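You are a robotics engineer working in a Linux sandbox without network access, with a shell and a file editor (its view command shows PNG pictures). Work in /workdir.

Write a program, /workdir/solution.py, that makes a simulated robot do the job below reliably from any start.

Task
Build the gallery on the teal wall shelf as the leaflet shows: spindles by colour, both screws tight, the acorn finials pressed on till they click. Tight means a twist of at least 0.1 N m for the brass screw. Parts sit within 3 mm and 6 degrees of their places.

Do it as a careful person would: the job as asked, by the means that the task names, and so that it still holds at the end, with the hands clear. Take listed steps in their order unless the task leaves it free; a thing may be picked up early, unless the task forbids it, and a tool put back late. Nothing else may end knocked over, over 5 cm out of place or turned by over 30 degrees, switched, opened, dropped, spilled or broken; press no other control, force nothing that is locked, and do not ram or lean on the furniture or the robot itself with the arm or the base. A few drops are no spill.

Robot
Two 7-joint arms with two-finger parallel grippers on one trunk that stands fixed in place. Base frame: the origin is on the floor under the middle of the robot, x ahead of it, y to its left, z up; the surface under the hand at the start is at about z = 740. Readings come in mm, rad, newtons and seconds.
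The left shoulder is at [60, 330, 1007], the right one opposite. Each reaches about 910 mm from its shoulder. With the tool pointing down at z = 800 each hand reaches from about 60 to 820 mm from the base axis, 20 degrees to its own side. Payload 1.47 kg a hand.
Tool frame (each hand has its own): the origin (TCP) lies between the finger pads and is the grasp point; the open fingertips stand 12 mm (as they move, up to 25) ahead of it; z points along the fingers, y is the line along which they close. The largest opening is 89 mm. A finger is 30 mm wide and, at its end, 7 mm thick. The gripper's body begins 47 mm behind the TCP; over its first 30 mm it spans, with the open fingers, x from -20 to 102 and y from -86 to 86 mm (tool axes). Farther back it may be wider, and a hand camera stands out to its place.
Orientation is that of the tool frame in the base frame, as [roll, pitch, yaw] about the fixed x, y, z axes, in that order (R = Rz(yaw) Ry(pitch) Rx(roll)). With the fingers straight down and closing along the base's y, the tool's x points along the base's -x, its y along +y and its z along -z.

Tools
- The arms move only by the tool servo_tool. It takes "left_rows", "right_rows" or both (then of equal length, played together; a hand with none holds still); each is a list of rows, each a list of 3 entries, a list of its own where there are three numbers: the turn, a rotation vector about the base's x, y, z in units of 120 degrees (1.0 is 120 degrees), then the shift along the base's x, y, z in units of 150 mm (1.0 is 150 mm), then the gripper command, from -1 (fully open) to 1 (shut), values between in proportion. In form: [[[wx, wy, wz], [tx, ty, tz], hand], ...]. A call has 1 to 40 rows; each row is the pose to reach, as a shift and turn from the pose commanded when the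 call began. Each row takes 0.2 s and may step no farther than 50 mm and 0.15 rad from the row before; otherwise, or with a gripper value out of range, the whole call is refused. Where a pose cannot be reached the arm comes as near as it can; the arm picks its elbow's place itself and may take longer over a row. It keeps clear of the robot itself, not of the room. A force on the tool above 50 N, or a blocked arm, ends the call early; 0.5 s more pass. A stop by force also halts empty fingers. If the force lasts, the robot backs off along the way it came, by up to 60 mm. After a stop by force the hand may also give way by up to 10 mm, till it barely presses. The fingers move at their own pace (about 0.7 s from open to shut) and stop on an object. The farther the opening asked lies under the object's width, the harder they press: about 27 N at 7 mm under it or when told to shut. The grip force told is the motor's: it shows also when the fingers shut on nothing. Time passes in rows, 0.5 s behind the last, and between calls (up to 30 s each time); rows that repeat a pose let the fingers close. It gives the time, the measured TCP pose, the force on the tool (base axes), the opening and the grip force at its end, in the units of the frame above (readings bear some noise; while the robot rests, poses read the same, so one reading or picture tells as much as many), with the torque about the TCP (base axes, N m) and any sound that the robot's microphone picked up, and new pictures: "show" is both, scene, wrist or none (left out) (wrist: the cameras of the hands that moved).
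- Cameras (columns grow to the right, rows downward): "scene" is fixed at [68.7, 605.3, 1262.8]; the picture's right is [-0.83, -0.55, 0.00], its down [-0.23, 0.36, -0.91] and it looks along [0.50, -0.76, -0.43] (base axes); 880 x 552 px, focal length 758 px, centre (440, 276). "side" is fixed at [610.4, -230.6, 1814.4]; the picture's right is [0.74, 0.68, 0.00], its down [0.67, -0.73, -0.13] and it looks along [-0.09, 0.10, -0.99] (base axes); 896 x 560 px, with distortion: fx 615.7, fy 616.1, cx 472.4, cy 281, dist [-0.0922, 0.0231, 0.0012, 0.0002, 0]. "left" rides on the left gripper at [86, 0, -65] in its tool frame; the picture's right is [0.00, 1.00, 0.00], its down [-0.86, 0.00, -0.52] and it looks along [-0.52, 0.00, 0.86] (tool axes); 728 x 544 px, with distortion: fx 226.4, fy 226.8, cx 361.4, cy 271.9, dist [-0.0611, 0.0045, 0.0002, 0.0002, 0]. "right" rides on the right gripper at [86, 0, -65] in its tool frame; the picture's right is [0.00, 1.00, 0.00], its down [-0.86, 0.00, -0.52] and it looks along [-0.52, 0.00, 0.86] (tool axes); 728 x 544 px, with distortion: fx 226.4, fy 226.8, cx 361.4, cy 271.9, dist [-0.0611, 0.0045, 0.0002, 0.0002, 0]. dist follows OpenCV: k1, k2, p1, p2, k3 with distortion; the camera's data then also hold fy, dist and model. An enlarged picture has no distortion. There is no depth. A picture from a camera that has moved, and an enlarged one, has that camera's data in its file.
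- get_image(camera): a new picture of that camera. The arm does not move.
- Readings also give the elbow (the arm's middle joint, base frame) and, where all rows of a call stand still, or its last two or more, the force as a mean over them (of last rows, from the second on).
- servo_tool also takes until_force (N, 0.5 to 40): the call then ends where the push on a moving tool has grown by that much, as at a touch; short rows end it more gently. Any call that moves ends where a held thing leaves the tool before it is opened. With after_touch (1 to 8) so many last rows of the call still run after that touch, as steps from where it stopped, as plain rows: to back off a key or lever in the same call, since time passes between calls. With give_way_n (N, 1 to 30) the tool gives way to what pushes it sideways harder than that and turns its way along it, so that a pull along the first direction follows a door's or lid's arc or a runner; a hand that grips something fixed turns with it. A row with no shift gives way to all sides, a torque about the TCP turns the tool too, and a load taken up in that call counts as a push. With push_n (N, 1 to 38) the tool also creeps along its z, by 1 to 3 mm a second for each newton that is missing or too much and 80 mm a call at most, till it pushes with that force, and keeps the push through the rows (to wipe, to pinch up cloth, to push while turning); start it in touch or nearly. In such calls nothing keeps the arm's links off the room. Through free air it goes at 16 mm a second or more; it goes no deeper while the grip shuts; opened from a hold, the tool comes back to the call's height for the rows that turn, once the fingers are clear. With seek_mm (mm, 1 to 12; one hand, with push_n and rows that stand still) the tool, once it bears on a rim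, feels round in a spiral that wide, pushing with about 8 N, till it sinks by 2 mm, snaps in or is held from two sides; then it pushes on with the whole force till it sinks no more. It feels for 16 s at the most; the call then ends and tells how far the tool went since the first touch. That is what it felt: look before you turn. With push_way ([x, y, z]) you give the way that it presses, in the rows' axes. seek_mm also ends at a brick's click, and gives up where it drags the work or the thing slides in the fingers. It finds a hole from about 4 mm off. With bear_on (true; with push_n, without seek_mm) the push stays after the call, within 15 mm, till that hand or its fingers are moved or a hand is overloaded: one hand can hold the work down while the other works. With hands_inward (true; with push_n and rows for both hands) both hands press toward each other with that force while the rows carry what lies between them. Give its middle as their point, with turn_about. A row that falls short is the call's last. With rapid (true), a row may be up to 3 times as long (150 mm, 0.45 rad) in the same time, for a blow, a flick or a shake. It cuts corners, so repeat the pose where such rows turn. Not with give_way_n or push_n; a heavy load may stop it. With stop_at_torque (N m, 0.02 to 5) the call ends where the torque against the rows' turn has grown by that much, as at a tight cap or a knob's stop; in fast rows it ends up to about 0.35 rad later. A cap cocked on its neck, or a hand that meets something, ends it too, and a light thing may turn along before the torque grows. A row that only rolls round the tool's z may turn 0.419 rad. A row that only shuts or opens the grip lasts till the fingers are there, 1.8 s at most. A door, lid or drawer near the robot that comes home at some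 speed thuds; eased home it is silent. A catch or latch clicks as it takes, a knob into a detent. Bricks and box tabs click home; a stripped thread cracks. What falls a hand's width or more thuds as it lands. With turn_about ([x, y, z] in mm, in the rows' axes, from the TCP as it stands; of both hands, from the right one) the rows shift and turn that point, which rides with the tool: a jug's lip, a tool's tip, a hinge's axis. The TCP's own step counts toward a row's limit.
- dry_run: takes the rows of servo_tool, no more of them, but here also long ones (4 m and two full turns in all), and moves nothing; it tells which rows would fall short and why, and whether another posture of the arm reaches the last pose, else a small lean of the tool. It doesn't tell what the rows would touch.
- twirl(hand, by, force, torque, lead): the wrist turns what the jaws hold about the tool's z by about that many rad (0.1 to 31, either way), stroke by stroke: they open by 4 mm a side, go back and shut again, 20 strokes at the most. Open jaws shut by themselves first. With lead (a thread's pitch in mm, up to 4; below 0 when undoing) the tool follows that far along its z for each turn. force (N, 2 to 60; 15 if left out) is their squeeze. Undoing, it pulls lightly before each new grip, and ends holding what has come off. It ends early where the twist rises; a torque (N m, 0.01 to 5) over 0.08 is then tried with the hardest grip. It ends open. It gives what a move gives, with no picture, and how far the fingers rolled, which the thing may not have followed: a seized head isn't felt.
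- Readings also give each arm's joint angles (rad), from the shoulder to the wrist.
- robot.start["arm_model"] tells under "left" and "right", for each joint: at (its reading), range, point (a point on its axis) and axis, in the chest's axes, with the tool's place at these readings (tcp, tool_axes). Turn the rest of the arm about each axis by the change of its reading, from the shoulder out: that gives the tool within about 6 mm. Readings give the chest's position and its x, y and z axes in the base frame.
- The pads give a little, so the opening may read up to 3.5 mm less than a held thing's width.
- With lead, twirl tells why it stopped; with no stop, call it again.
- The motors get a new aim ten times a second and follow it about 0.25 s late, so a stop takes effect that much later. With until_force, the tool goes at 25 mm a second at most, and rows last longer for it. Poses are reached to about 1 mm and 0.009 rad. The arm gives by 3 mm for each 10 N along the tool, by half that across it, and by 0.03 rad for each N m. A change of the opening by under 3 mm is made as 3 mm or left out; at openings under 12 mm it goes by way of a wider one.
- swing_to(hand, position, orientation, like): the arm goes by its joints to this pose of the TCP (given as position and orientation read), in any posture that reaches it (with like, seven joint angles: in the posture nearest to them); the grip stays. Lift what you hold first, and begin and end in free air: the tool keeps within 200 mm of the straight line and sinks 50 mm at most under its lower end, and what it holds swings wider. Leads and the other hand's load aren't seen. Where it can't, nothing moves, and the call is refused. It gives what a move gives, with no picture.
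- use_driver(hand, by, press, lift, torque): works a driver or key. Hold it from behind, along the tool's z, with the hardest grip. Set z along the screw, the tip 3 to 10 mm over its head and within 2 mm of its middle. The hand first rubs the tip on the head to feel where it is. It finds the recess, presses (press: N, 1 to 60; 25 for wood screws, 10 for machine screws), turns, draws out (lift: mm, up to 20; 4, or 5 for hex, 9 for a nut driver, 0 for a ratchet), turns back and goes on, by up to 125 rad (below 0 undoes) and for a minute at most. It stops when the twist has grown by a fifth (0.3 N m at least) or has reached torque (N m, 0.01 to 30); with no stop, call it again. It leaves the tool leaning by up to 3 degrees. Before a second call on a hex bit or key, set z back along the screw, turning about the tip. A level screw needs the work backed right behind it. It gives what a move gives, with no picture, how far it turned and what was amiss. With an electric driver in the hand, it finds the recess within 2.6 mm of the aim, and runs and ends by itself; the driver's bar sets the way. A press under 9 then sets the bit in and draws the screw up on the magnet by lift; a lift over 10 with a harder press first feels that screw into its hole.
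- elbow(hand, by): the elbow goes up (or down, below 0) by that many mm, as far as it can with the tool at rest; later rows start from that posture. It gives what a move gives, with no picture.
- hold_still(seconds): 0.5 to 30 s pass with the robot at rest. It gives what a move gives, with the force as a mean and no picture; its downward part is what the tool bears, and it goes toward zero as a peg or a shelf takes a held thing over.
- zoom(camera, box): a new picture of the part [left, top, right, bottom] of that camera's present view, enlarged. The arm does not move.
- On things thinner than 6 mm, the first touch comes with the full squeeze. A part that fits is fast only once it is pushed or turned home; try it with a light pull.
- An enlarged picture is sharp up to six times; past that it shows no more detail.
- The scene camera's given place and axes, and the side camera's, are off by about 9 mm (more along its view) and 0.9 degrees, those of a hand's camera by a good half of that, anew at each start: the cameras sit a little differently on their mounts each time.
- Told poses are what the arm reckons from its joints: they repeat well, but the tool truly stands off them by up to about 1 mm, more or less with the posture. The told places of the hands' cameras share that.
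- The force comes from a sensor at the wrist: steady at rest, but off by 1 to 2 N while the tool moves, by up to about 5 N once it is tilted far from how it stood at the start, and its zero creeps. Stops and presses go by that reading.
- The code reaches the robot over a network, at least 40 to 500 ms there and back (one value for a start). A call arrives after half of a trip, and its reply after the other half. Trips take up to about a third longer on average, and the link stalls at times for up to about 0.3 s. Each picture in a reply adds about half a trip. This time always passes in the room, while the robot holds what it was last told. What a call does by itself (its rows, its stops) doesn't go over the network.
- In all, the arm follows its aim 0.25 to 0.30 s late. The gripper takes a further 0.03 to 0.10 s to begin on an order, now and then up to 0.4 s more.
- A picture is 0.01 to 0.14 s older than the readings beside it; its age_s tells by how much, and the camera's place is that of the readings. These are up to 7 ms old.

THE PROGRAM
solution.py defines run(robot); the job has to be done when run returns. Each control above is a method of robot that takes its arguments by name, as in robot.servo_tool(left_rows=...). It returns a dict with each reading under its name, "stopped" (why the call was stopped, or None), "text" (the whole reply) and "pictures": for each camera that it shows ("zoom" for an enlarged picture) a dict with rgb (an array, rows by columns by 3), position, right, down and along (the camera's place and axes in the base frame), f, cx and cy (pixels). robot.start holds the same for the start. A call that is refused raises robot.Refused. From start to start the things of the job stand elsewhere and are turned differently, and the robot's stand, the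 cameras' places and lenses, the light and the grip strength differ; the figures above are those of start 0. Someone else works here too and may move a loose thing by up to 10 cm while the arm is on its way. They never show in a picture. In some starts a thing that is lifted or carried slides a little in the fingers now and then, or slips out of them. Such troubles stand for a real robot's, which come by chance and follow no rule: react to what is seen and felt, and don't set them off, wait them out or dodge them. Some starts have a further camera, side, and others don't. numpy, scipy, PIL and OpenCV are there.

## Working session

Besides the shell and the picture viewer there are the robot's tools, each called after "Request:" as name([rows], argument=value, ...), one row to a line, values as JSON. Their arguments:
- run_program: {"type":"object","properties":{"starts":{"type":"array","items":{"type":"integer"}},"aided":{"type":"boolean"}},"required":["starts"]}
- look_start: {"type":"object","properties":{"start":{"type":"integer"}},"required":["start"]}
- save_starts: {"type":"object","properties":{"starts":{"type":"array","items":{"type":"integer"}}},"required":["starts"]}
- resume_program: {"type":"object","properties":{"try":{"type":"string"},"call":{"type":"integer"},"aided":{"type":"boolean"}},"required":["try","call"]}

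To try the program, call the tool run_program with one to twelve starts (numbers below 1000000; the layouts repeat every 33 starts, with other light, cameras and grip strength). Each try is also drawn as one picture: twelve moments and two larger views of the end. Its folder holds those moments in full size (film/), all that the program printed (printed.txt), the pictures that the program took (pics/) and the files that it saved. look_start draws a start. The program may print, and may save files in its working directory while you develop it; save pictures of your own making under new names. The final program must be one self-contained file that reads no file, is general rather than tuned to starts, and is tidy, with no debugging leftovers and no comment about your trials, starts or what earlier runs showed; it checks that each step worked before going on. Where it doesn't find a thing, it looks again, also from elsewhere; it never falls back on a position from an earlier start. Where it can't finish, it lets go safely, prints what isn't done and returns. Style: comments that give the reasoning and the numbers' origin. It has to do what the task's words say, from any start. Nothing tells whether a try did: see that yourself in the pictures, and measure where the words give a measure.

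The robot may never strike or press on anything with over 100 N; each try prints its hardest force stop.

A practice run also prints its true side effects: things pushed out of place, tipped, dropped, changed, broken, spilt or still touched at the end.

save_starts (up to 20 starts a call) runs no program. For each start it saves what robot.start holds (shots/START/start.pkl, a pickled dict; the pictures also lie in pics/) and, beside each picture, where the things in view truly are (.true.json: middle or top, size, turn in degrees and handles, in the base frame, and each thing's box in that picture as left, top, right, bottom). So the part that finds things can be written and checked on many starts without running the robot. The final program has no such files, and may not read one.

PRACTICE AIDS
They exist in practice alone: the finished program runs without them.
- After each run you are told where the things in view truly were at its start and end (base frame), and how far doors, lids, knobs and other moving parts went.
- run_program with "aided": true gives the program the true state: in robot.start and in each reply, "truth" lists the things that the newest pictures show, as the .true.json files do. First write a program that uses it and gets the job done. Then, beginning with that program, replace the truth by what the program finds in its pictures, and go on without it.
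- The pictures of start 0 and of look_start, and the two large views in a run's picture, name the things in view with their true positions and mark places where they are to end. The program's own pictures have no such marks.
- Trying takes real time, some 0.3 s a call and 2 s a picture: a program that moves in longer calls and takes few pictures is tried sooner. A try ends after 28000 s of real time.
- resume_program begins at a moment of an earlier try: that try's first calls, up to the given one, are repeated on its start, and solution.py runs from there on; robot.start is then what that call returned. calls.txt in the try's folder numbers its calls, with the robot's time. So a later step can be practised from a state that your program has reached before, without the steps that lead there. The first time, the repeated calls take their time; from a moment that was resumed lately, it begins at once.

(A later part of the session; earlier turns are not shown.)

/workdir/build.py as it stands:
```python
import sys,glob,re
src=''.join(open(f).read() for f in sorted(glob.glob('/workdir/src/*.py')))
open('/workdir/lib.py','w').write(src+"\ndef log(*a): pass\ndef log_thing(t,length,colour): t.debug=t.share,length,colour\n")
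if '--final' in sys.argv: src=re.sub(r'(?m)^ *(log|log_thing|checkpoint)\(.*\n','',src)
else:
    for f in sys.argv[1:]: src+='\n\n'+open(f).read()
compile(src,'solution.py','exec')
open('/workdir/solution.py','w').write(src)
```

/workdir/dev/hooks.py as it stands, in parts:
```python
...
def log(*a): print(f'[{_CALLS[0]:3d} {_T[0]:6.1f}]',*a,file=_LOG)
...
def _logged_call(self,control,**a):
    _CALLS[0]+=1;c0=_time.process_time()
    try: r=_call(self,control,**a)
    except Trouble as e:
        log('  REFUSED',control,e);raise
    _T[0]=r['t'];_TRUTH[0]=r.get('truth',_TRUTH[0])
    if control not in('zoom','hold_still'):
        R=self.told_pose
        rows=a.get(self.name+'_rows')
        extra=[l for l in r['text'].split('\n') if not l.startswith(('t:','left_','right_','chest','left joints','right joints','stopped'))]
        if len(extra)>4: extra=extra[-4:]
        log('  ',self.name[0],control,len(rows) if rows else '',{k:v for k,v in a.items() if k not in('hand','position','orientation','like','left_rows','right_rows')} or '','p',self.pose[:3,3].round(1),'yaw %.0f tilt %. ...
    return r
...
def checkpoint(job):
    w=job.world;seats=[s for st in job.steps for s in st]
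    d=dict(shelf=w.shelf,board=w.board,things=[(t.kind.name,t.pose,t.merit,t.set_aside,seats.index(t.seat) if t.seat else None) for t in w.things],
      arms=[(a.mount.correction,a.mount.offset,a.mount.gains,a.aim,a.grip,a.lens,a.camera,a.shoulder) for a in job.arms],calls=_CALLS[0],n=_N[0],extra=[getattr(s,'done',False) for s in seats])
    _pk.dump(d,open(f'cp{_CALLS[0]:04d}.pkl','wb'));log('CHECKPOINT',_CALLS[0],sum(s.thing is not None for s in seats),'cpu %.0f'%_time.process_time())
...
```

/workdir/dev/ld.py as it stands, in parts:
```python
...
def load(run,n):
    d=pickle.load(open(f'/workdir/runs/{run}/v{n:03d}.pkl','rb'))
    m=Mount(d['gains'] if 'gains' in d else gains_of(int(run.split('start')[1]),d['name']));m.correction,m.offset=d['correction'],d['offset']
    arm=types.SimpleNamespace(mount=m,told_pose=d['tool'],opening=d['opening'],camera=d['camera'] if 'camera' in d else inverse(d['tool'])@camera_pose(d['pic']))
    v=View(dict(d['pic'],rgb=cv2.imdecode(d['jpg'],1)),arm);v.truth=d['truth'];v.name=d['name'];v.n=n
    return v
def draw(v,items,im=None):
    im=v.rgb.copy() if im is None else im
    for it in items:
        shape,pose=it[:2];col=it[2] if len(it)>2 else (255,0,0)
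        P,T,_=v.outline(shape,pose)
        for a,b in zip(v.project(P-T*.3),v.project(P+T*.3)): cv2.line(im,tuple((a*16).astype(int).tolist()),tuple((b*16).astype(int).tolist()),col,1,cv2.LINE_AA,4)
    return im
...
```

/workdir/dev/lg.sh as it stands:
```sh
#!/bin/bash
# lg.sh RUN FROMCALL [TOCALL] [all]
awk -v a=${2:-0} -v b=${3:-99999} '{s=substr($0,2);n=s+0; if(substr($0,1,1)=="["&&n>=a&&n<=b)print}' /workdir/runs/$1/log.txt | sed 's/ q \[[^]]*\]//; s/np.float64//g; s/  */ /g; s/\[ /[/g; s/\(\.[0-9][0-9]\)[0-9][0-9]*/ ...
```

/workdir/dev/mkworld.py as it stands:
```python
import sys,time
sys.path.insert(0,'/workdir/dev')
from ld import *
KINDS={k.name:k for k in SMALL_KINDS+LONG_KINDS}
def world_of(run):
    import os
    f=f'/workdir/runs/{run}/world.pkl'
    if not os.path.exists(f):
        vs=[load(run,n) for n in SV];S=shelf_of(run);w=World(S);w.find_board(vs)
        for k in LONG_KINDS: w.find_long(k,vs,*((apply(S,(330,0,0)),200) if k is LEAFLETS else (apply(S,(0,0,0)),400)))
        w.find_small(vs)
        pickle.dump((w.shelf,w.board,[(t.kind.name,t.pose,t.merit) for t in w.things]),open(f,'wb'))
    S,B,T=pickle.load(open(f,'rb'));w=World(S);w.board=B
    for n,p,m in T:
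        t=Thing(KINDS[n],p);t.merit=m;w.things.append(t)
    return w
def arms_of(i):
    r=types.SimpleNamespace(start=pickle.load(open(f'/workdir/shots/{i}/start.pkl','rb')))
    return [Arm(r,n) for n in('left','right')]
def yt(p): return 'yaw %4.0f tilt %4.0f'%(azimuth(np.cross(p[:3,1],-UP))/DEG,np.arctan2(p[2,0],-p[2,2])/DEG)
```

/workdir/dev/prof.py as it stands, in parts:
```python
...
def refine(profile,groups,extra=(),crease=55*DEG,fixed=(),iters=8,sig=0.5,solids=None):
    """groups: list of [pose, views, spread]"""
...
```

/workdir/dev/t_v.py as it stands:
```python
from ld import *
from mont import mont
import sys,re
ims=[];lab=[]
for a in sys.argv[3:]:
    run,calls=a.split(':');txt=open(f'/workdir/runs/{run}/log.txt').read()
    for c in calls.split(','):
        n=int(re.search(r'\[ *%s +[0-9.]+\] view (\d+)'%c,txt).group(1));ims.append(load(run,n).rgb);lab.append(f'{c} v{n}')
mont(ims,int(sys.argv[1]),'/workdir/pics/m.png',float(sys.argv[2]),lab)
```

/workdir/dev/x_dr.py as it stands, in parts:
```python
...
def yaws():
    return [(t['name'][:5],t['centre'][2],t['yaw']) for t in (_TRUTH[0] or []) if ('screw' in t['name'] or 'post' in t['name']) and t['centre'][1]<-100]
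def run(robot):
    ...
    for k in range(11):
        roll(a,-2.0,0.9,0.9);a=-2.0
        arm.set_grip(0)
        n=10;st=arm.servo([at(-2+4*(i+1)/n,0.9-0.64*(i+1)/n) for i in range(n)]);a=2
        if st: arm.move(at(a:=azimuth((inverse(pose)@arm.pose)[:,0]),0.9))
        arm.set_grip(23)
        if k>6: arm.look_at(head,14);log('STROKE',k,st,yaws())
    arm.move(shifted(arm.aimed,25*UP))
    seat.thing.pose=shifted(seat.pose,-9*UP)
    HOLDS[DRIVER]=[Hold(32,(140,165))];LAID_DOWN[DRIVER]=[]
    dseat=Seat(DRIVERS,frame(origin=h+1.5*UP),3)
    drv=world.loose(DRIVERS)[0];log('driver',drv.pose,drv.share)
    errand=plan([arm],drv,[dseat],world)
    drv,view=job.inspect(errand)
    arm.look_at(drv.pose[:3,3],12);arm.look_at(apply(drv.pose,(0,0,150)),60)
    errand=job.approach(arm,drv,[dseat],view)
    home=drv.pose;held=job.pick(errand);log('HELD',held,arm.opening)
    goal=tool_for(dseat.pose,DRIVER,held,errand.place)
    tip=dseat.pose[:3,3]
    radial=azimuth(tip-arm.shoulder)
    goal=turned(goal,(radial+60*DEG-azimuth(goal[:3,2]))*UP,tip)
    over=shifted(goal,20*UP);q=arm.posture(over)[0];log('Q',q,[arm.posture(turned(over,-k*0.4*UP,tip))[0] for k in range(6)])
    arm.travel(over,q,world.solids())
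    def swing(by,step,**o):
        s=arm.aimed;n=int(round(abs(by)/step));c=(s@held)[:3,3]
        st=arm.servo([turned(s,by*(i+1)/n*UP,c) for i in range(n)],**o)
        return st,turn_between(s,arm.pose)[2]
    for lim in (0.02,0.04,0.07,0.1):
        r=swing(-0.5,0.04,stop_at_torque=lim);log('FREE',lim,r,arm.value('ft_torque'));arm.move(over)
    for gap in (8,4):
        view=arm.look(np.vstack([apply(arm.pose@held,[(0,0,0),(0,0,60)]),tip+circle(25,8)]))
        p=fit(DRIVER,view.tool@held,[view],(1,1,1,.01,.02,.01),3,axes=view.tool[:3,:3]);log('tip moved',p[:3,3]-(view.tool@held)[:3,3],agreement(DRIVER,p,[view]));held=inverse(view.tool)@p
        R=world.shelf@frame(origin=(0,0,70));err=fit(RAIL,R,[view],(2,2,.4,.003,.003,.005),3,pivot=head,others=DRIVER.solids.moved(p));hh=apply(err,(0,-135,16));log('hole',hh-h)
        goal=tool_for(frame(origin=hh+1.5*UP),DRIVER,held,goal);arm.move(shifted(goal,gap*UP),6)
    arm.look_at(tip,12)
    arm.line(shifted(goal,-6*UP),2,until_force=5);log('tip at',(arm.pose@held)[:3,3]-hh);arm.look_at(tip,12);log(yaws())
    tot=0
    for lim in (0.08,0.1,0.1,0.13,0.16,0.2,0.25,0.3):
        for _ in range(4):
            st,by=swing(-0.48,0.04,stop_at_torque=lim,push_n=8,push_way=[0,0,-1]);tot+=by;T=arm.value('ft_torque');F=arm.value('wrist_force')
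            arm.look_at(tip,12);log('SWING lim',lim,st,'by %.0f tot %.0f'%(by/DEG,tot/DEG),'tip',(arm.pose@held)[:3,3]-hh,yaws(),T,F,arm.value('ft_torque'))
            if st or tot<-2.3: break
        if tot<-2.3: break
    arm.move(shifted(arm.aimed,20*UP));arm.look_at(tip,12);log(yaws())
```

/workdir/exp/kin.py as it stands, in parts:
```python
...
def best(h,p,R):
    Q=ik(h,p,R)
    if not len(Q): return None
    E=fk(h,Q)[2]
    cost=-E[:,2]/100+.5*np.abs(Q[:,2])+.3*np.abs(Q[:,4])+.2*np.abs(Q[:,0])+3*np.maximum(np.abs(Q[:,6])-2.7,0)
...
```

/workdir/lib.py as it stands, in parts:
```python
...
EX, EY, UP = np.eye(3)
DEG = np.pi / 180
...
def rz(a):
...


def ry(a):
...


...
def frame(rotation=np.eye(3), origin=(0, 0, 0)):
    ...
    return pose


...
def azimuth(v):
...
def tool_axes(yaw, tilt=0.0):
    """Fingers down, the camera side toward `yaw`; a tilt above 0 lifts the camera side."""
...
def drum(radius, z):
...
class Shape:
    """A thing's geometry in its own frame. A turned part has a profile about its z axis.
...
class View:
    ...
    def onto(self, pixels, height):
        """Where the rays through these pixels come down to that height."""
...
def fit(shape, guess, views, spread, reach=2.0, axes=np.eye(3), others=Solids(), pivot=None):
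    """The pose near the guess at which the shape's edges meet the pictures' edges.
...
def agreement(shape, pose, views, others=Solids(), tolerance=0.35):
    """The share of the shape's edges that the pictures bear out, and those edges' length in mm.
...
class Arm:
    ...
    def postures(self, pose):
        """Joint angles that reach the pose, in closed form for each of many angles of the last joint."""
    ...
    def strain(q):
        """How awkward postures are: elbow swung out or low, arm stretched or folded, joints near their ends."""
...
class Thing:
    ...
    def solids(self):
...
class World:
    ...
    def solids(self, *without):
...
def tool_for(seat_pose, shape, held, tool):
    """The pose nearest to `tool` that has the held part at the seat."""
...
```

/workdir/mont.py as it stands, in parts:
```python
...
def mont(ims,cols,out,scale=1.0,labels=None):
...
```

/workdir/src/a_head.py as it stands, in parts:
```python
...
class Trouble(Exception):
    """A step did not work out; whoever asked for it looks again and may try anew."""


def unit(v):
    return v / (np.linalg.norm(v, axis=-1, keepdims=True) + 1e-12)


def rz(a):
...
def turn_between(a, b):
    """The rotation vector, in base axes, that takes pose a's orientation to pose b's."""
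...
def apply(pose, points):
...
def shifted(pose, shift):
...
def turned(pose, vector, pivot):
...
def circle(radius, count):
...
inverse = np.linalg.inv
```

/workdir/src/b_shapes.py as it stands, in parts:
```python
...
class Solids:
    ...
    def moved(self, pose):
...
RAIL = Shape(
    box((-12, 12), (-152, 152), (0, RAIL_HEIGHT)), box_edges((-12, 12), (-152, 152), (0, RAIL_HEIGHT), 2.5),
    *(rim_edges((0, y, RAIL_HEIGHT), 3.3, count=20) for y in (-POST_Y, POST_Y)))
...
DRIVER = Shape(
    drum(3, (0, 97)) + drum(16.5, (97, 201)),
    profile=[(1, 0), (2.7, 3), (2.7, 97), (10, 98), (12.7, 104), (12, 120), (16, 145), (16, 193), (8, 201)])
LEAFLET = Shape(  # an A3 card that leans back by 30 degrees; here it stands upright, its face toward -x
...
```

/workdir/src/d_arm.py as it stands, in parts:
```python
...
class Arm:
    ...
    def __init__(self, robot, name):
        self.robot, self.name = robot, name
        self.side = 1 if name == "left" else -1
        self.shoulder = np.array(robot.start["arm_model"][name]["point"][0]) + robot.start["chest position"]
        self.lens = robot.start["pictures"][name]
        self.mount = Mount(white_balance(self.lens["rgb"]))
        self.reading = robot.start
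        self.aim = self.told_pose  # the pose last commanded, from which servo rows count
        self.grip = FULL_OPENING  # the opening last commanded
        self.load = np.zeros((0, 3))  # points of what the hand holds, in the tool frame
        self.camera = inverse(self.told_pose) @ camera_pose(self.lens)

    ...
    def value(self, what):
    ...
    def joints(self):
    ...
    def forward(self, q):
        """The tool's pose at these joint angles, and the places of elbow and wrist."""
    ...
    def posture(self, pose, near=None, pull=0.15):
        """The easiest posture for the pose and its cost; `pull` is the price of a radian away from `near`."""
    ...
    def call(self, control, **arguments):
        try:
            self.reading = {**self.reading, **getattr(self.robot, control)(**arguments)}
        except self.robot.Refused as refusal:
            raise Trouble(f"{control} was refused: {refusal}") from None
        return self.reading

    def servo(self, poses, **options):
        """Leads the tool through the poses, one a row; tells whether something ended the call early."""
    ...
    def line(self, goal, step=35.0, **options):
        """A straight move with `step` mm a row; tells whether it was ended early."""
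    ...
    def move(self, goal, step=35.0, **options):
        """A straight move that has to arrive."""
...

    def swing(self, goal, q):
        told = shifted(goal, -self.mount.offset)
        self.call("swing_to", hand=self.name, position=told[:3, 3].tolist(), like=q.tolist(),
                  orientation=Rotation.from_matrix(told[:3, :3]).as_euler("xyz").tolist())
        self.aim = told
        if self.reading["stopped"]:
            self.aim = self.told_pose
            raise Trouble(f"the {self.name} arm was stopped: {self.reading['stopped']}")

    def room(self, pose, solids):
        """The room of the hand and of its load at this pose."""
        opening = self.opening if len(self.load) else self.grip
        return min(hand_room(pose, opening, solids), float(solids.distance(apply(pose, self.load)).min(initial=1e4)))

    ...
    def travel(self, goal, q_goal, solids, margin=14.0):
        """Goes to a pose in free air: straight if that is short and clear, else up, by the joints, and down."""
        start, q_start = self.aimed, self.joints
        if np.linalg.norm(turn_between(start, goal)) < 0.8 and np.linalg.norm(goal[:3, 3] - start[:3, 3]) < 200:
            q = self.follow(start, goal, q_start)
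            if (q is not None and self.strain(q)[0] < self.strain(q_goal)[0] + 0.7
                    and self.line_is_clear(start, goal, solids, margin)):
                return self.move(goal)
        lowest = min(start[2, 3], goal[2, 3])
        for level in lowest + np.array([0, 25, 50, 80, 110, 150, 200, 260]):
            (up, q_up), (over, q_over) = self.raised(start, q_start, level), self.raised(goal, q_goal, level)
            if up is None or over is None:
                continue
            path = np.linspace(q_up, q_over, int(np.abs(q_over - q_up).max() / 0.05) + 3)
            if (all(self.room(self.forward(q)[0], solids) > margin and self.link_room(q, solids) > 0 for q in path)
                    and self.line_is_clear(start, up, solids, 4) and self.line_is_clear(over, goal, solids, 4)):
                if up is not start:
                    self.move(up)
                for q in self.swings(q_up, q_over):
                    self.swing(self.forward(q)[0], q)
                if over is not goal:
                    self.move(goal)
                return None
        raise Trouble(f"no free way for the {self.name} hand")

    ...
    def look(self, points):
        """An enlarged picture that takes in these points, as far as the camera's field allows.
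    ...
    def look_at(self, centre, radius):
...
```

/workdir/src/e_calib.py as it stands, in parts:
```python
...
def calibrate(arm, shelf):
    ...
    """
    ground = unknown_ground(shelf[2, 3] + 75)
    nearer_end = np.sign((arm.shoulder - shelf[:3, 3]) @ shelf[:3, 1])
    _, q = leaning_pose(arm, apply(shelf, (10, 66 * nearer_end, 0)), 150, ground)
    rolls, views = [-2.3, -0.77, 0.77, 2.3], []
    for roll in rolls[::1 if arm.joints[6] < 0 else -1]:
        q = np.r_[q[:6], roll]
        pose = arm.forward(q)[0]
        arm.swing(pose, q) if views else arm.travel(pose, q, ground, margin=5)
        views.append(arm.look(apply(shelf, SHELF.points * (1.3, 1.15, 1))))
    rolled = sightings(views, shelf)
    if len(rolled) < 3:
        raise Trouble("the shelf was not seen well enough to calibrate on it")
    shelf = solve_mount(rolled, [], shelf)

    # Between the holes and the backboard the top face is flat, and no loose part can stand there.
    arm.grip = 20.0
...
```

View /workdir/pics/m.png

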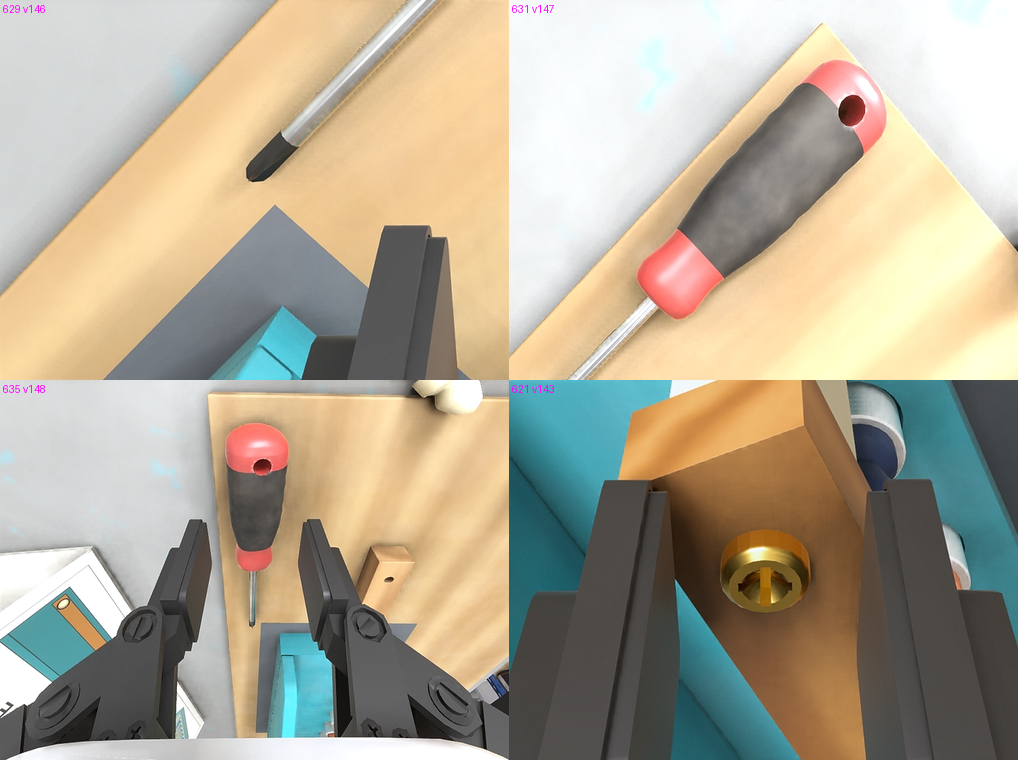

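```bash
cd /workdir; python3 build.py dev/hooks.py dev/x_dr.py; cd dev; cat > t_dr.py <<'E'
from prof import *
from mont import mont
vs=[load('016_start14',n) for n in (144,145,146,147,148)]
p0=[(1,0),(2.9,3.5),(2.9,97),(9,97.5),(12.5,102),(13.2,110),(12,118),(12.3,124),(15.5,145),(16.5,160),(16.5,180),(15.5,191),(12,198),(6,201)]
S=Shape(drum(1,(0,1)),profile=p0)
pose=frame(rz(-np.pi/2)@ry(np.pi/2),(721.4,-266.3,765))
for r in (4,2): pose=fit(S,pose,vs[1:],(3,3,2,.02,.02,.02),r)
G=[[pose,vs[1:],np.array([2,2,1,.02,.02,.02])]]
S=refine(p0,G,sig=1.0,iters=10)
print(G[0][0]);print([agreement(S,G[0][0],[v],tolerance=.5) for v in vs])
mont([draw(v,[(S,G[0][0],(0,255,0))]) for v in vs[2:4]],2,'/workdir/pics/m.png',0.7,['a','b'])
E
python3 t_dr.py
cat > t_sw.py <<'E'
from mkworld import *
arm=arms_of(14)[1]
def tool(tip,az,lean,h=152): 
    R=tool_axes(az,lean);return frame(R,np.array(tip)+h*UP-12*R[:,2])
for tip in [(557,-263,857),(608,-213,857),(557,207,857),(657,57,857),(707,-263,857),(707,207,857)]:
  for lean in (90,75):
    rad=azimuth(np.array(tip)-arm.shoulder);best=[]
    for a0 in range(100,20,-10):
        P=tool(tip,rad+a0*DEG,lean*DEG);Q=arm.postures(P)
        if not len(Q): continue
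        for q0 in Q[np.argsort(arm.strain(Q))][::max(1,len(Q)//25)]:
            q=q0;a=a0;path=0;worst=arm.strain(q)[0]
            while a>a0-140:
                O=arm.postures(tool(tip,rad+(a-5)*DEG,lean*DEG))
                if not len(O): break
                d=np.linalg.norm(O-q,axis=1);i=d.argmin()
                if d[i]>0.35: break
                q=O[i];a-=5;path+=d[i];worst=max(worst,arm.strain(q)[0])
            best.append((-(a0-a),round(path+worst,1),a0,q0.round(1),q.round(1)))
    best.sort(key=lambda b:b[:2]);print(tip,lean,*best[0])
E
python3 t_sw.py
```

```text
[0.79]
[(1.11, 0.75), (2.78, 2.97), (1.73, 97.45), (9.72, 98.48), (12.7, 102.12), (12.55, 109.62), (11.69, 117.9), (12.8, 123.97), (16.07, 143.87), (16.13, 159.99), (16.39, 180.12), (16.08, 192.32), (12.42, 197.18), (6.15, 200.26)]
[[   0.01    1.     -0.01  724.28]
 [  -0.     -0.01   -1.   -265.74]
 [  -1.      0.01    0.    765.73]
 [   0.      0.      0.      1.  ]]
[(np.float64(0.9665906888833994), np.float64(456.21806697208444)), (np.float64(0.9334201033598393), np.float64(457.6336616661099)), (np.float64(1.0), np.float64(119.84406496934947)), (np.float64(0.9017407836755587), np.float64(341.77914705712357)), (np.float64(0.5445390273349202), np.float64(348.60740666879843))]
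(557, -263, 857) 90 -100 8.9 100 [-1.2  1.6  1.6  1.6 -0.   1.5 -1.6] [-1.1  1.6  1.6  2.8  0.  -1.5 -1.6]
(557, -263, 857) 75 -140 7.2 90 [ 0.6  1.3 -1.6  1.7  2.1  2.7 -2.3] [ 1.7  1.  -1.3  2.   2.5 -0.6 -1.2]
(608, -213, 857) 90 -110 10.6 100 [-0.8  1.9  2.   1.2 -0.4  1.7 -1.3] [-0.7  1.   1.3  2.5  0.2 -1.6 -0.9]
(608, -213, 857) 75 -140 6.8 40 [-1.3  1.1  1.4  1.9 -2.5 -0.4  1.3] [ 0.   1.2  1.4  1.2 -2.1  2.6  2.1]
(557, 207, 857) 90 -110 9.7 70 [-0.1  1.6  1.7  1.1 -0.1  1.1 -1.5] [ 0.7  1.5  1.5  1.   0.1 -1.5 -1.5]
(557, 207, 857) 75 -110 8.0 70 [ 0.9  1.1 -0.8  1.   2.   1.8 -1.9] [ 1.5  1.2 -1.1  0.8  2.8 -0.7 -1.7]
(657, 57, 857) 90 -115 10.7 70 [-0.4  1.7  1.8  1.2 -0.3  1.  -1.4] [ 0.6  1.4  1.1  0.9  0.5 -1.6 -1.3]
(657, 57, 857) 75 -140 10.5 70 [-0.3  1.8  2.   1.2 -0.8  1.2 -1.1] [ 0.3  1.5  1.7  1.2 -3.   2.2  1.6]
(707, -263, 857) 90 -140 12.3 90 [-0.7  1.8  1.9  0.9 -0.4  1.6 -1.4] [ 0.3  1.   0.4  1.3  1.1 -1.6 -0.9]
(707, -263, 857) 75 -140 7.7 50 [-0.8  1.1  1.   1.2 -2.6 -0.8  1.5] [ 0.1  1.3  1.4  0.8 -2.5  2.4  1.8]
(707, 207, 857) 90 -70 6.4 50 [ 0.   1.6  1.6  0.8 -0.   0.7 -1.6] [ 0.6  1.6  1.6  0.6  0.  -0.9 -1.6]
(707, 207, 857) 75 -70 6.9 40 [ 1.1  1.6 -1.8  1.1  3.   1.5 -1.4] [ 1.4  1.9 -2.1  1.1  1.7  0.6  0.4]
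```

View /workdir/pics/m.png

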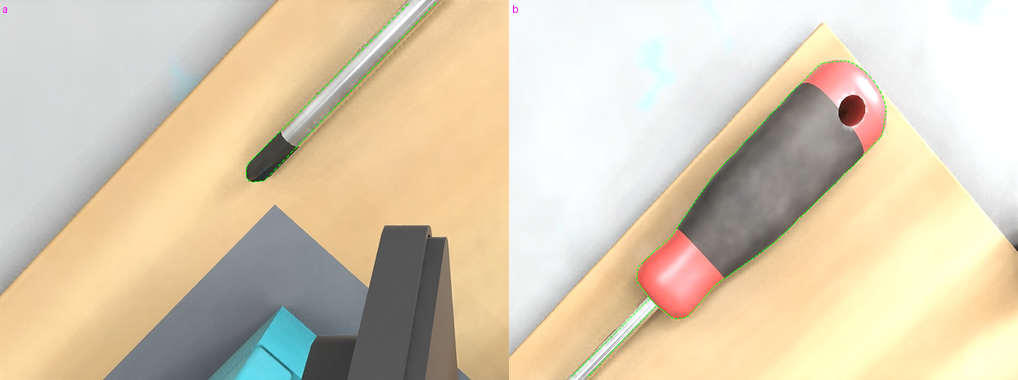

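```bash
cd /workdir; python3 - <<'E'
import re
p='src/b_shapes.py';s=open(p).read()
s=s.replace('''    drum(3, (0, 97)) + drum(16.5, (97, 201)),
    profile=[(1, 0), (2.7, 3), (2.7, 97), (10, 98), (12.7, 104), (12, 120), (16, 145), (16, 193), (8, 201)])''','''    drum(3, (0, 97)) + drum(16.5, (97, 200)),
    profile=[(1, 0), (2.6, 2.5), (2.6, 97), (9.7, 97.7), (12.7, 101.4), (12.6, 109), (11.7, 117), (16.1, 143),
             (16.3, 179), (16.1, 191.5), (12.4, 196.5), (6, 199.5)])''')
open(p,'w').write(s)
p='src/d_arm.py';s=open(p).read()
old=s[s.index('    def swing(self, goal, q):'):s.index('    def room(self, pose, solids):')]
new='''    def swing(self, q, splits=3):
        """A move by the joints. The robot turns down some long ones, which then go in halves."""
        told = shifted(self.forward(q)[0], -self.mount.offset)
        try:
            self.call("swing_to", hand=self.name, position=told[:3, 3].tolist(), like=q.tolist(),
                      orientation=Rotation.from_matrix(told[:3, :3]).as_euler("xyz").tolist())
        except Refusal:
            if not splits:
                raise
            self.swing((self.joints + q) / 2, splits - 1)
            return self.swing(q, splits - 1)
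        self.aim = self.told_pose if self.reply["stopped"] else told
        if self.reply["stopped"]:
            raise Trouble(f"the {self.name} arm was stopped: {self.reply['stopped']}")

'''
s=s.replace(old,new).replace('self.swing(self.forward(q)[0], q)','self.swing(q)')
s=s.replace('''            self.reading = {**self.reading, **getattr(self.robot, control)(**arguments)}
        except self.robot.Refused as refusal:
            raise Trouble(f"{control} was refused: {refusal}") from None
        return self.reading
''','''            self.reply = getattr(self.robot, control)(**arguments)
        except self.robot.Refused as refusal:
            raise Refusal(f"{control} was refused: {refusal}") from None
        self.reading = {**self.reading, **self.reply}
        return self.reply
''').replace("        self.reading = robot.start\n","        self.reading = self.reply = robot.start\n")
open(p,'w').write(s)
p='src/a_head.py';s=open(p).read()
s=s.replace('''may try anew."""

''','''may try anew."""


class Refusal(Trouble):
    """The robot turned a call down, and nothing moved."""

''',1)
open(p,'w').write(s)
p='src/e_calib.py';s=open(p).read()
s=s.replace('arm.swing(pose, q) if views','arm.swing(q) if views');open(p,'w').write(s)
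p='dev/hooks.py';s=open(p).read()
s=s.replace("_T[0]=r['t'];","_T[0]=self.reading['t'];");open(p,'w').write(s)
p='dev/x_dr.py';s=open(p).read()
s=s.replace("    seat.thing.pose=shifted(seat.pose,-9*UP)\n","    seat.thing.pose=shifted(seat.pose,-9*UP);checkpoint(job);log('H',h.tolist())\n")
s=s[:s.index("    radial=azimuth")]+'''    radial=azimuth(tip-arm.shoulder)
    def swing(by,step,**o):
        s=arm.aimed;n=int(round(abs(by)/step));c=(s@held)[:3,3]
        st=arm.servo([turned(s,by*(i+1)/n*UP,c) for i in range(n)],**o)
        return st,turn_between(s,arm.pose)[2]
    lims=[0.1,0.13,0.16,0.2,0.25,0.3]
    for a0 in (-25,90,-25):
        goal=turned(goal,(radial+a0*DEG-azimuth(goal[:3,2]))*UP,tip)
        over=shifted(goal,20*UP);q=arm.posture(over)[0];log('Q',q)
        arm.travel(over,q,world.solids())
        for lim in (0.03,0.06,0.1):
            r=swing(-0.5,0.04,stop_at_torque=lim);log('FREE',lim,r,arm.value('ft_torque'));arm.move(over)
            if not r[0]: break
        for gap in (8,4):
            view=arm.look(np.vstack([apply(arm.pose@held,[(0,0,0),(0,0,60)]),tip+circle(25,8)]))
            p=fit(DRIVER,view.tool@held,[view],(1,1,1,.01,.02,.01),3,axes=view.tool[:3,:3]);log('tip moved',p[:3,3]-(view.tool@held)[:3,3],agreement(DRIVER,p,[view]));held=inverse(view.tool)@p
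            R=world.shelf@frame(origin=(0,0,70));err=fit(RAIL,R,[view],(2,2,.4,.003,.003,.005),3,pivot=head,others=DRIVER.solids.moved(p));hh=apply(err,(0,-135,16));log('hole',hh-h)
            goal=tool_for(frame(origin=hh+1.5*UP),DRIVER,held,goal);arm.move(shifted(goal,gap*UP),6)
        arm.look_at(tip,12)
        arm.line(shifted(goal,-6*UP),2,until_force=5);log('tip at',(arm.pose@held)[:3,3]-hh);arm.look_at(tip,12);log(yaws())
        tot=0
        while lims and tot>-1.15:
            st,by=swing(-0.32,0.04,stop_at_torque=lims[0],push_n=8,push_way=[0,0,-1]);tot+=by;T=arm.value('ft_torque');F=arm.value('wrist_force')
            arm.look_at(tip,12);log('SWING lim',lims[0],st,'by %.0f tot %.0f'%(by/DEG,tot/DEG),'tip',(arm.pose@held)[:3,3]-hh,yaws(),T,F,arm.value('ft_torque'),arm.opening)
            if st: lims.pop(0)
            elif abs(by)<0.2: break
        arm.aim=arm.told_pose;arm.move(shifted(arm.aimed,20*UP));arm.look_at(tip,12);log(yaws())
        if not lims: break
'''
open(p,'w').write(s)
E
python3 build.py dev/hooks.py dev/x_dr.py
```

```text
(no output)
```

Request:
resume_program(try="012_start14", call=559, aided=true)

```text
start 14: the program ran to its end; ended at 1135 s after 194 calls; force stops 0; side effects: gallery driver is still touched; picture: runs/017_start14/film.png
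truly, at the start (base frame, mm): china ferrule middle [434.0, -418.0, 756.0], turned 138.0 degrees; blue spindle middle [515.0, 217.0, 796.0], turned -90.0 degrees; china ferrule middle [514.0, -389.0, 756.0], turned -10.0 degrees; orange spindle middle [585.0, 247.0, 796.0], turned -90.0 degrees; china ferrule middle [430.0, -150.0, 756.0], turned -123.0 degrees; yellow spindle middle [515.0, 272.0, 796.0], turned -90.0 degrees; china ferrule middle [462.0, -516.0, 747.0], turned 132.0 degrees; orange spindle middle [515.0, 162.0, 796.0], turned -90.0 degrees; china ferrule middle [421.0, -281.0, 756.0], turned 65.0 degrees; blue spindle middle [585.0, 192.0, 796.0], turned -90.0 degrees; oak gallery rail middle [491.0, -37.0, 757.0], turned 95.0 degrees; square post middle [619.0, 310.0, 791.0], turned 140.0 degrees; square post middle [765.0, -125.0, 782.0], turned 156.0 degrees; brass screw middle [546.0, -313.0, 753.0], turned -118.0 degrees; acorn finial middle [543.0, -449.0, 759.0], turned -173.0 degrees; brass screw middle [651.0, -385.0, 753.0], turned 18.0 degrees
truly, at the end (base frame, mm): china ferrule middle [608.0, 9.0, 773.0], turned -147.0 degrees; blue spindle middle [608.0, -166.0, 800.0], turned -42.0 degrees; china ferrule middle [608.0, -166.0, 773.0], turned 7.0 degrees; orange spindle middle [608.0, -35.0, 800.0], turned -134.0 degrees; china ferrule middle [608.0, -122.0, 773.0], turned -69.0 degrees; yellow spindle middle [608.0, -79.0, 800.0], turned -105.0 degrees; china ferrule middle [608.0, -35.0, 773.0], turned -34.0 degrees; orange spindle middle [608.0, -122.0, 800.0], turned -107.0 degrees; china ferrule middle [608.0, -78.0, 773.0], turned 170.0 degrees; blue spindle middle [608.0, 9.0, 800.0], turned -165.0 degrees; oak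 gallery rail middle [608.0, -78.0, 847.0], turned 90.0 degrees; square post middle [609.0, 57.0, 796.0], turned -180.0 degrees; square post middle [608.0, -214.0, 796.0], turned 178.0 degrees; brass screw middle [608.0, -214.0, 845.0], turned -112.0 degrees; acorn finial middle [543.0, -450.0, 759.0], turned -173.0 degrees; brass screw middle [609.0, 57.0, 851.0], turned 163.0 degrees
```

```bash
cd /workdir; W=250 dev/lg.sh 017_start14 620 9999 | grep -v -E "^[0-9]+ r sv" | sed "s/('squar', 79[67].0, /P(/; s/('brass', 84[56].0, /S(/" | tail -50
```

```text
638 HELD [[0.01 -0. 1. -152.32]
638 Q [0.17 -0.06 0.27 2.47 -2.32 1.01 2.64]
640 FREE 0.03 (True, (-0.01)) [0.02 0.02 0.07]
642 FREE 0.06 (True, (-0.17)) [0.03 0.04 0.04]
644 FREE 0.1 (False, (-0.49)) [0.06 0.05 0.09]
647 tip moved [0.2 1.51 -0.17] ((0.43), (72.88))
647 hole [0.22 -0.69 0.17]
650 tip moved [0.17 0.64 -0.15] ((0.44), (76.61))
650 hole [0.15 -0.57 0.12]
654 tip at [1.77 1.56 4.87]
656 [P(177.0), S(-113.0)]
659 SWING lim 0.1 False by -18 tot -18 tip [3.09 1.94 4.69] [P(177.0), S(-112.0)] [0.09 -0.11 0.12] [-0.8 0.6 7.3] [0.08 -0.12 0.09] 33.6
662 SWING lim 0.1 True by -4 tot -22 tip [2.19 1.9 4.55] [P(177.0), S(-113.0)] [-0.02 0.01 0.03] [-0.6 -0.2 0.5] [-0.02 0.01 0.05] 33.6
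665 SWING lim 0.13 False by -18 tot -40 tip [4.46 3.27 4.6 ] [P(177.0), S(-113.0)] [0.05 -0.11 0.09] [-0.4 0.9 7.7] [0.03 -0.11 0.07] 33.6
668 SWING lim 0.13 False by -19 tot -59 tip [5.36 3.71 4.49] [P(177.0), S(-113.0)] [0.01 -0.07 0.05] [-0.2 0.8 8.2] [0. -0.08 0.07] 33.6
671 SWING lim 0.13 False by -18 tot -77 tip [5.25 3.53 4.63] [P(177.0), S(-113.0)] [-0.13 -0.21 0.08] [0.9 0.1 8.1] [-0.12 -0.2 0.08] 33.6
675 [P(177.0), S(-113.0)]
675 Q [-0.42 0.73 0.23 1.43 1.19 1.88 -2.18]
677 REFUSED swing_to swing_to was refused: it found no way there; nothing moved
680 REFUSED swing_to swing_to was refused: it found no way there; nothing moved
684 FREE 0.03 (True, (-0.04)) [0.03 -0.01 -0.19]
686 FREE 0.06 (True, (-0.20)) [0.03 -0.01 -0.15]
688 FREE 0.1 (True, (-0.43)) [0.02 -0.01 -0.17]
691 tip moved [0.84 -0.76 0.1 ] ((0.57), (73.20))
691 hole [0.72 0.46 0.21]
694 tip moved [-0.22 1.86 0.37] ((0.54), (81.43))
694 hole [0.81 0.43 0.18]
698 tip at [1.25 0.49 5.35]
700 [P(177.0), S(-113.0)]
703 SWING lim 0.13 False by -18 tot -18 tip [0.37 1.56 5.35] [P(177.0), S(-113.0)] [0.08 0.12 -0.16] [-2.3 -0.7 7.5] [0.09 0.12 -0.17] 33.1
706 SWING lim 0.13 False by -19 tot -37 tip [0.83 1.23 5.56] [P(178.0), S(-112.0)] [0.12 0.08 -0.11] [-2. -0.3 7.1] [0.15 0.06 -0.13] 33.1
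709 SWING lim 0.13 False by -18 tot -55 tip [1.25 1.53 5.59] [P(178.0), S(-111.0)] [0.33 0.02 -0.02] [-1.7 1. 6.6] [0.33 -0.01 -0.05] 33.1
712 SWING lim 0.13 False by -18 tot -73 tip [2.51 2.85 5.49] [P(179.0), S(-110.0)] [0.24 -0.05 0.02] [-1.4 0.5 6.6] [0.25 -0.06 0.01] 33.1
716 [P(178.0), S(-112.0)]
716 Q [-0.12 -0.07 0.56 2.46 -2.31 0.97 2.64]
718 REFUSED swing_to swing_to was refused: it found no way there; nothing moved
721 FREE 0.03 (True, (-0.01)) [0.03 0.03 0.09]
723 FREE 0.06 (True, (-0.02)) [0.03 0.04 0.08]
725 FREE 0.1 (True, (-0.27)) [0.04 0.03 0.07]
728 tip moved [1.56 -0.89 -0.15] ((0.67), (75.61))
728 hole [-0.15 -1.04 0.12]
731 tip moved [0.3 0.47 -0.59] ((0.63), (91.96))
731 hole [0.41 -0.73 0.11]
735 tip at [-0.25 -0.18 5.2 ]
737 [P(178.0), S(-112.0)]
740 SWING lim 0.13 False by -18 tot -18 tip [1.08 0.92 4.98] [P(177.0), S(-113.0)] [0.07 -0.07 0.05] [-0.3 0.7 8.2] [0.08 -0.08 0.05] 33.1
743 SWING lim 0.13 False by -18 tot -36 tip [1.72 1.82 5. ] [P(177.0), S(-113.0)] [0.17 -0.22 0.09] [0.8 1.3 7.2] [0.18 -0.2 0.07] 33.1
746 SWING lim 0.13 False by -18 tot -55 tip [1.88 2.27 5.11] [P(177.0), S(-113.0)] [0.06 -0.29 0.11] [1.2 0.7 7.8] [0.06 -0.31 0.1 ] 33.1
749 SWING lim 0.13 False by -18 tot -73 tip [1.23 2.74 5.56] [P(177.0), S(-113.0)] [0.03 -0.35 0.13] [1.3 0.3 6.3] [0.05 -0.29 0.1 ] 33.1
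753 [P(178.0), S(-112.0)]
```

```bash
cd /workdir/dev; python3 t_v.py 3 0.48 017_start14:650,656,665,700,737,746
```

```text
(no output)
```

View /workdir/pics/m.png

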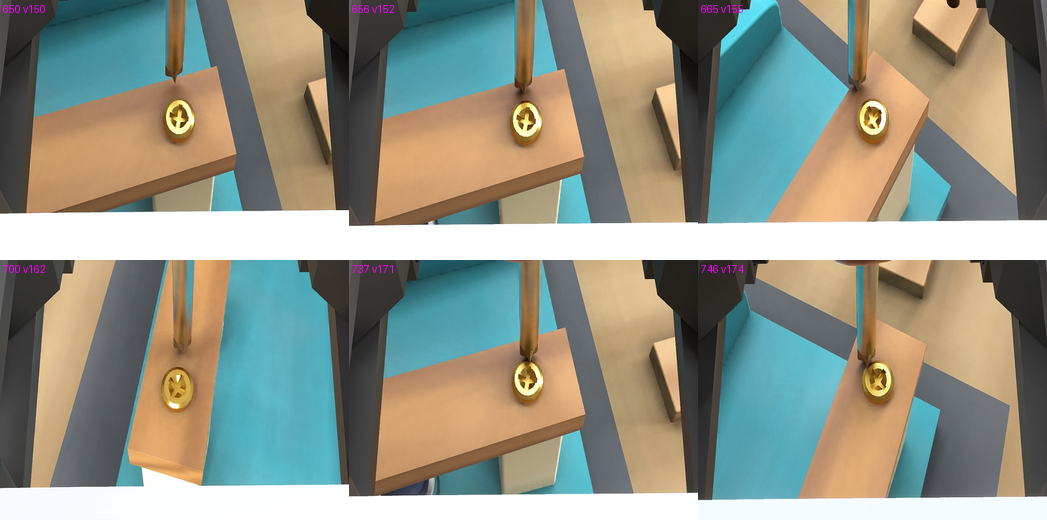

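```bash
cd /workdir; grep -A4 "HELD" runs/017_start14/log.txt | head -5; grep -E "view 1(49|50|59|60|68|69|76) " runs/017_start14/log.txt; grep -E "approach|picked|inspect" runs/017_start14/log.txt; grep -h -o " w [0-9.]* 2[0-9.]* " runs/012_start{7,9,10}/log.txt | awk '{print $3}' | sort -n | uniq -c | awk '{printf "%s:%s ",$2,$1}'; cd dev; cat > t_dr2.py <<'E'
from ld import *
from mont import mont
held=frame(np.stack([EY*0+[0,0,1],[0,-1,0],[1,0,0]],1).astype(float),(-152.3,0,11))
ims=[]
for n in (148,149,150,160,169):
    v=load('017_start14',n);F=[]
    if n==148:
        ims.append(v.rgb);continue
    for piv in np.arange(-8,8.1,1)*DEG:
      for sl in (-6,-3,0,3):
        g=turned(shifted(held,sl*EX),piv*EY,np.array([0,0,11.]))
        p=fit(DRIVER,v.tool@g,[v],(2,.5,.5,.01,.01,.02),1.5,axes=v.tool[:3,:3],pivot=apply(v.tool,(0,0,11)));F.append((agreement(DRIVER,p,[v])[0],piv/DEG,sl,p))
    F.sort(key=lambda f:-f[0]);print(n,[(round(f[0],2),round(f[1]),f[2],(inverse(v.tool)@f[3])[:3,3].round(1)) for f in F[:3]])
    ims.append(draw(v,[(DRIVER,F[0][3],(0,255,0)),(DRIVER,v.tool@held,(255,0,0))]))
mont(ims[:4],2,'/workdir/pics/m.png',0.7,list('abcd'))
E
python3 t_dr2.py
```

```text
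[638  976.4] HELD [[   0.01   -0.      1.   -152.32]
 [  -0.03   -1.     -0.      0.  ]
 [   1.     -0.03   -0.01   12.25]
 [   0.      0.      0.      1.  ]] 33.6
[638  976.4] Q [ 0.17 -0.06  0.27  2.47 -2.32  1.01  2.64]
[647  993.0] view 149 right f 1140
[650  995.9] view 150 right f 1141
[691 1053.3] view 159 right f 1135
[694 1056.3] view 160 right f 1140
[728 1105.1] view 168 right f 1142
[731 1107.9] view 169 right f 1150
[753 1134.8] view 176 right f 1147
[627  962.6] inspect screwdriver [ 722.35 -366.36  765.51] [ 0.01 -1.    0.  ] [  0.56 458.1    1.  ] moved [ 0.7  -0.48  0.03]
[635  970.6] approach [ 722.22 -366.23  765.19] [ 0.01 -1.    0.01] (np.float64(0.5781445996871433), np.float64(350.5358079552573)) 1.1666158137297367
[637  974.9] picked [-152.32   -0.45   12.25] [ 1.    0.   -0.01] [-0.9  0.1  0.3]
23.0:1 23.1:1 23.2:1 23.3:1 23.4:5 23.5:8 23.6:8 23.7:8 23.8:17 23.9:15 24.0:14 24.1:15 24.2:9 24.3:9 24.4:3 24.5:5 24.6:1 27.3:1 27.4:1 27.5:4 27.6:7 27.7:4 27.8:6 27.9:13 28.0:9 28.1:6 28.2:2 28.3:4 28.6:2 28.7:3 149 [(np.float64(0.98), 5, 0, array([-152.1,   -2. ,   24. ])), (np.float64(0.97), 5, -6, array([-157.8,   -2.1,   24.9])), (np.float64(0.97), 4, 0, array([-151.7,   -2. ,   22.8]))]
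150 [(np.float64(0.96), 4, 0, array([-151.7,   -2. ,   22.8])), (np.float64(0.96), 5, -3, array([-155.3,   -2. ,   24.1])), (np.float64(0.96), 4, 3, array([-149.2,   -1.9,   22. ]))]
160 [(np.float64(0.81), 6, -6, array([-158. ,   -0.8,   26.6])), (np.float64(0.78), 4, -3, array([-153.9,   -0.8,   23.8])), (np.float64(0.78), 4, 0, array([-151.3,   -0.8,   22.9]))]
169 [(np.float64(0.83), 4, 3, array([-148.9,   -0.3,   21.5])), (np.float64(0.82), 5, 3, array([-148.8,   -0.2,   23.4])), (np.float64(0.81), 6, 3, array([-149.9,   -0.2,   23.9]))]
```

View /workdir/pics/m.png

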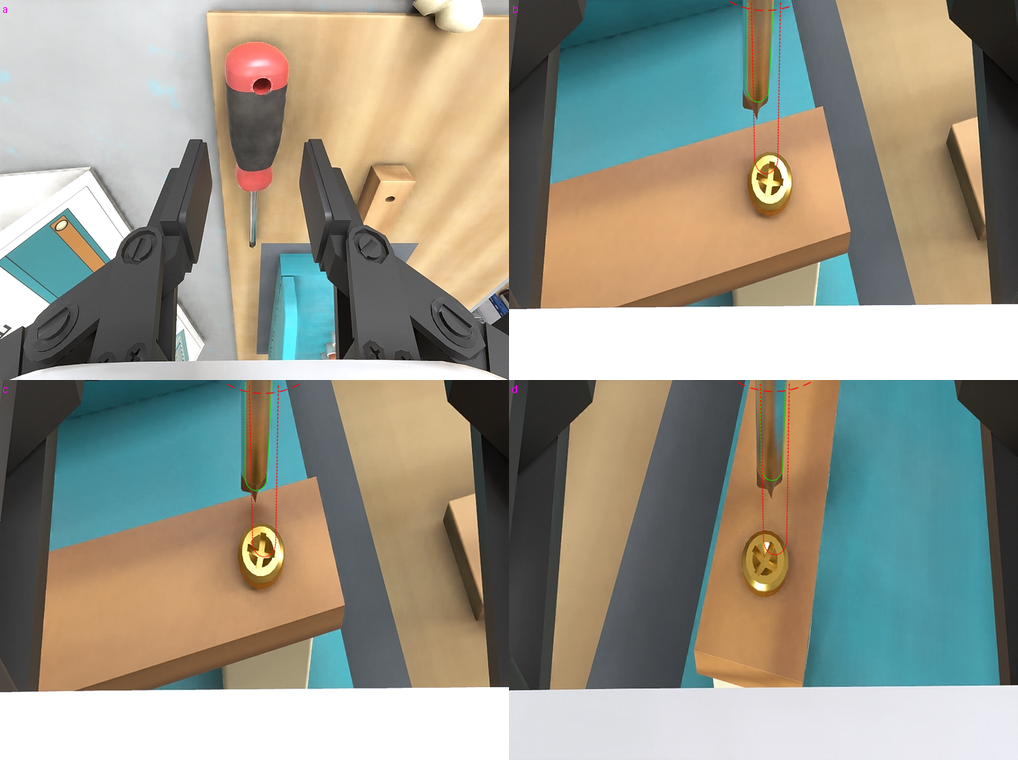

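```bash
cd /workdir/dev; cat > t_dr.py <<'E'
from prof import *
from mont import mont
vs=[load('016_start14',n) for n in (144,145,146,147,148)]
p0=[(0.4,0),(2.9,4),(2.9,100),(9.7,100.7),(12.7,104.4),(12.6,112),(11.7,120),(16.1,146),(16.3,182),(16.1,194.5),(12.4,199.5),(6,202.5)]
for tilt in (84,87):
    S=Shape(drum(1,(0,1)),profile=p0)
    pose=frame(rz(-np.pi/2)@ry(tilt*DEG),(724,-263,752+(tilt-84)*2))
    for r in (5,4,2): pose=fit(S,pose,vs,(3,3,3,.03,.03,.02),r)
    G=[[pose,vs,np.array([2,2,2,.03,.03,.02])]]
    S=refine(p0,G,sig=0.8,iters=10)
    print(G[0][0][:3,3],np.arccos(G[0][0][2,2])/DEG);print(np.array([agreement(S,G[0][0],[v],tolerance=.5)[0] for v in vs]))
mont([draw(v,[(S,G[0][0],(0,255,0))]) for v in (vs[2],vs[4])],2,'/workdir/pics/m.png',0.7,['a','b'])
E
python3 t_dr.py
```

```text
[0.84]
[(0.86, 0.87), (2.84, 3.36), (1.69, 99.83), (9.98, 100.99), (12.71, 104.54), (12.65, 111.77), (11.74, 119.85), (15.95, 145.21), (16.33, 182.11), (16.0, 194.95), (12.6, 199.52), (6.31, 202.6)]
[ 724.31 -263.38  761.37] 88.59726391463971
[0.98 0.93 0.98 0.92 0.55]
[0.85]
[(0.88, 0.9), (2.83, 3.39), (1.69, 99.8), (10.0, 100.96), (12.75, 104.58), (12.65, 111.78), (11.76, 119.91), (15.98, 145.23), (16.36, 182.1), (16.02, 194.92), (12.65, 199.46), (6.21, 202.57)]
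[ 724.31 -263.42  761.49] 88.6264162950766
[0.98 0.94 0.98 0.92 0.55]
```

View /workdir/pics/m.png

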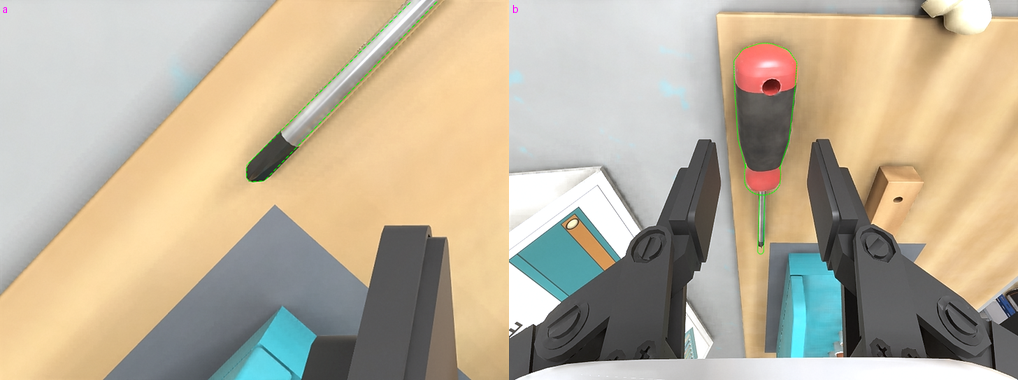

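```bash
cd /workdir/dev; cat > t_dr.py <<'E'
from prof import *
from mont import mont
vs=[load('016_start14',n) for n in (144,145,146,147,148)]
for z in (748,750,752,755,760): print(z,vs[2].onto(np.array([[357,256.]]),z),vs[4].onto(np.array([[360,352.]]),z))
p0=[(0.4,0),(2.9,4),(2.9,103),(9.7,103.7),(12.7,107.4),(12.6,115),(11.7,123),(16.1,149),(16.3,185),(16.1,197.5),(12.4,202.5),(6,205.5)]
S=Shape(drum(1,(0,1)),profile=p0)
pose=frame(rz(-np.pi/2)@ry(85.2*DEG),vs[2].onto(np.array([[357,256.]]),751)[0])
for r in (3,2): pose=fit(S,pose,vs,(2,2,.3,.01,.01,.02),r,pivot=pose[:3,3])
G=[[pose,vs,np.array([2,2,1,.01,.01,.02])]]
S=refine(p0,G,sig=0.8,iters=10,fixed=(4,))
print(G[0][0][:3,3],np.arccos(G[0][0][2,2])/DEG);print(np.array([agreement(S,G[0][0],[v],tolerance=.5)[0] for v in vs]))
E
python3 t_dr.py
```

```text
748 [[ 724.37 -257.9   748.  ]] [[ 723.96 -247.57  748.  ]]
750 [[ 724.34 -258.85  750.  ]] [[ 723.97 -251.47  750.  ]]
752 [[ 724.31 -259.8   752.  ]] [[ 723.98 -255.37  752.  ]]
755 [[ 724.27 -261.21  755.  ]] [[ 723.99 -261.21  755.  ]]
760 [[ 724.2  -263.58  760.  ]] [[ 724.   -270.96  760.  ]]
[0.84]
[(0.62, 0.11), (2.87, 3.59), (2.9, 102.87), (10.25, 104.05), (12.89, 107.55), (12.84, 114.76), (11.81, 122.85), (16.07, 148.46), (16.37, 185.11), (16.0, 197.93), (12.53, 202.69), (6.27, 205.63)]
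[ 723.96 -260.66  754.02] 86.36596707101252
[0.84 0.84 0.87 0.97 0.74]
```

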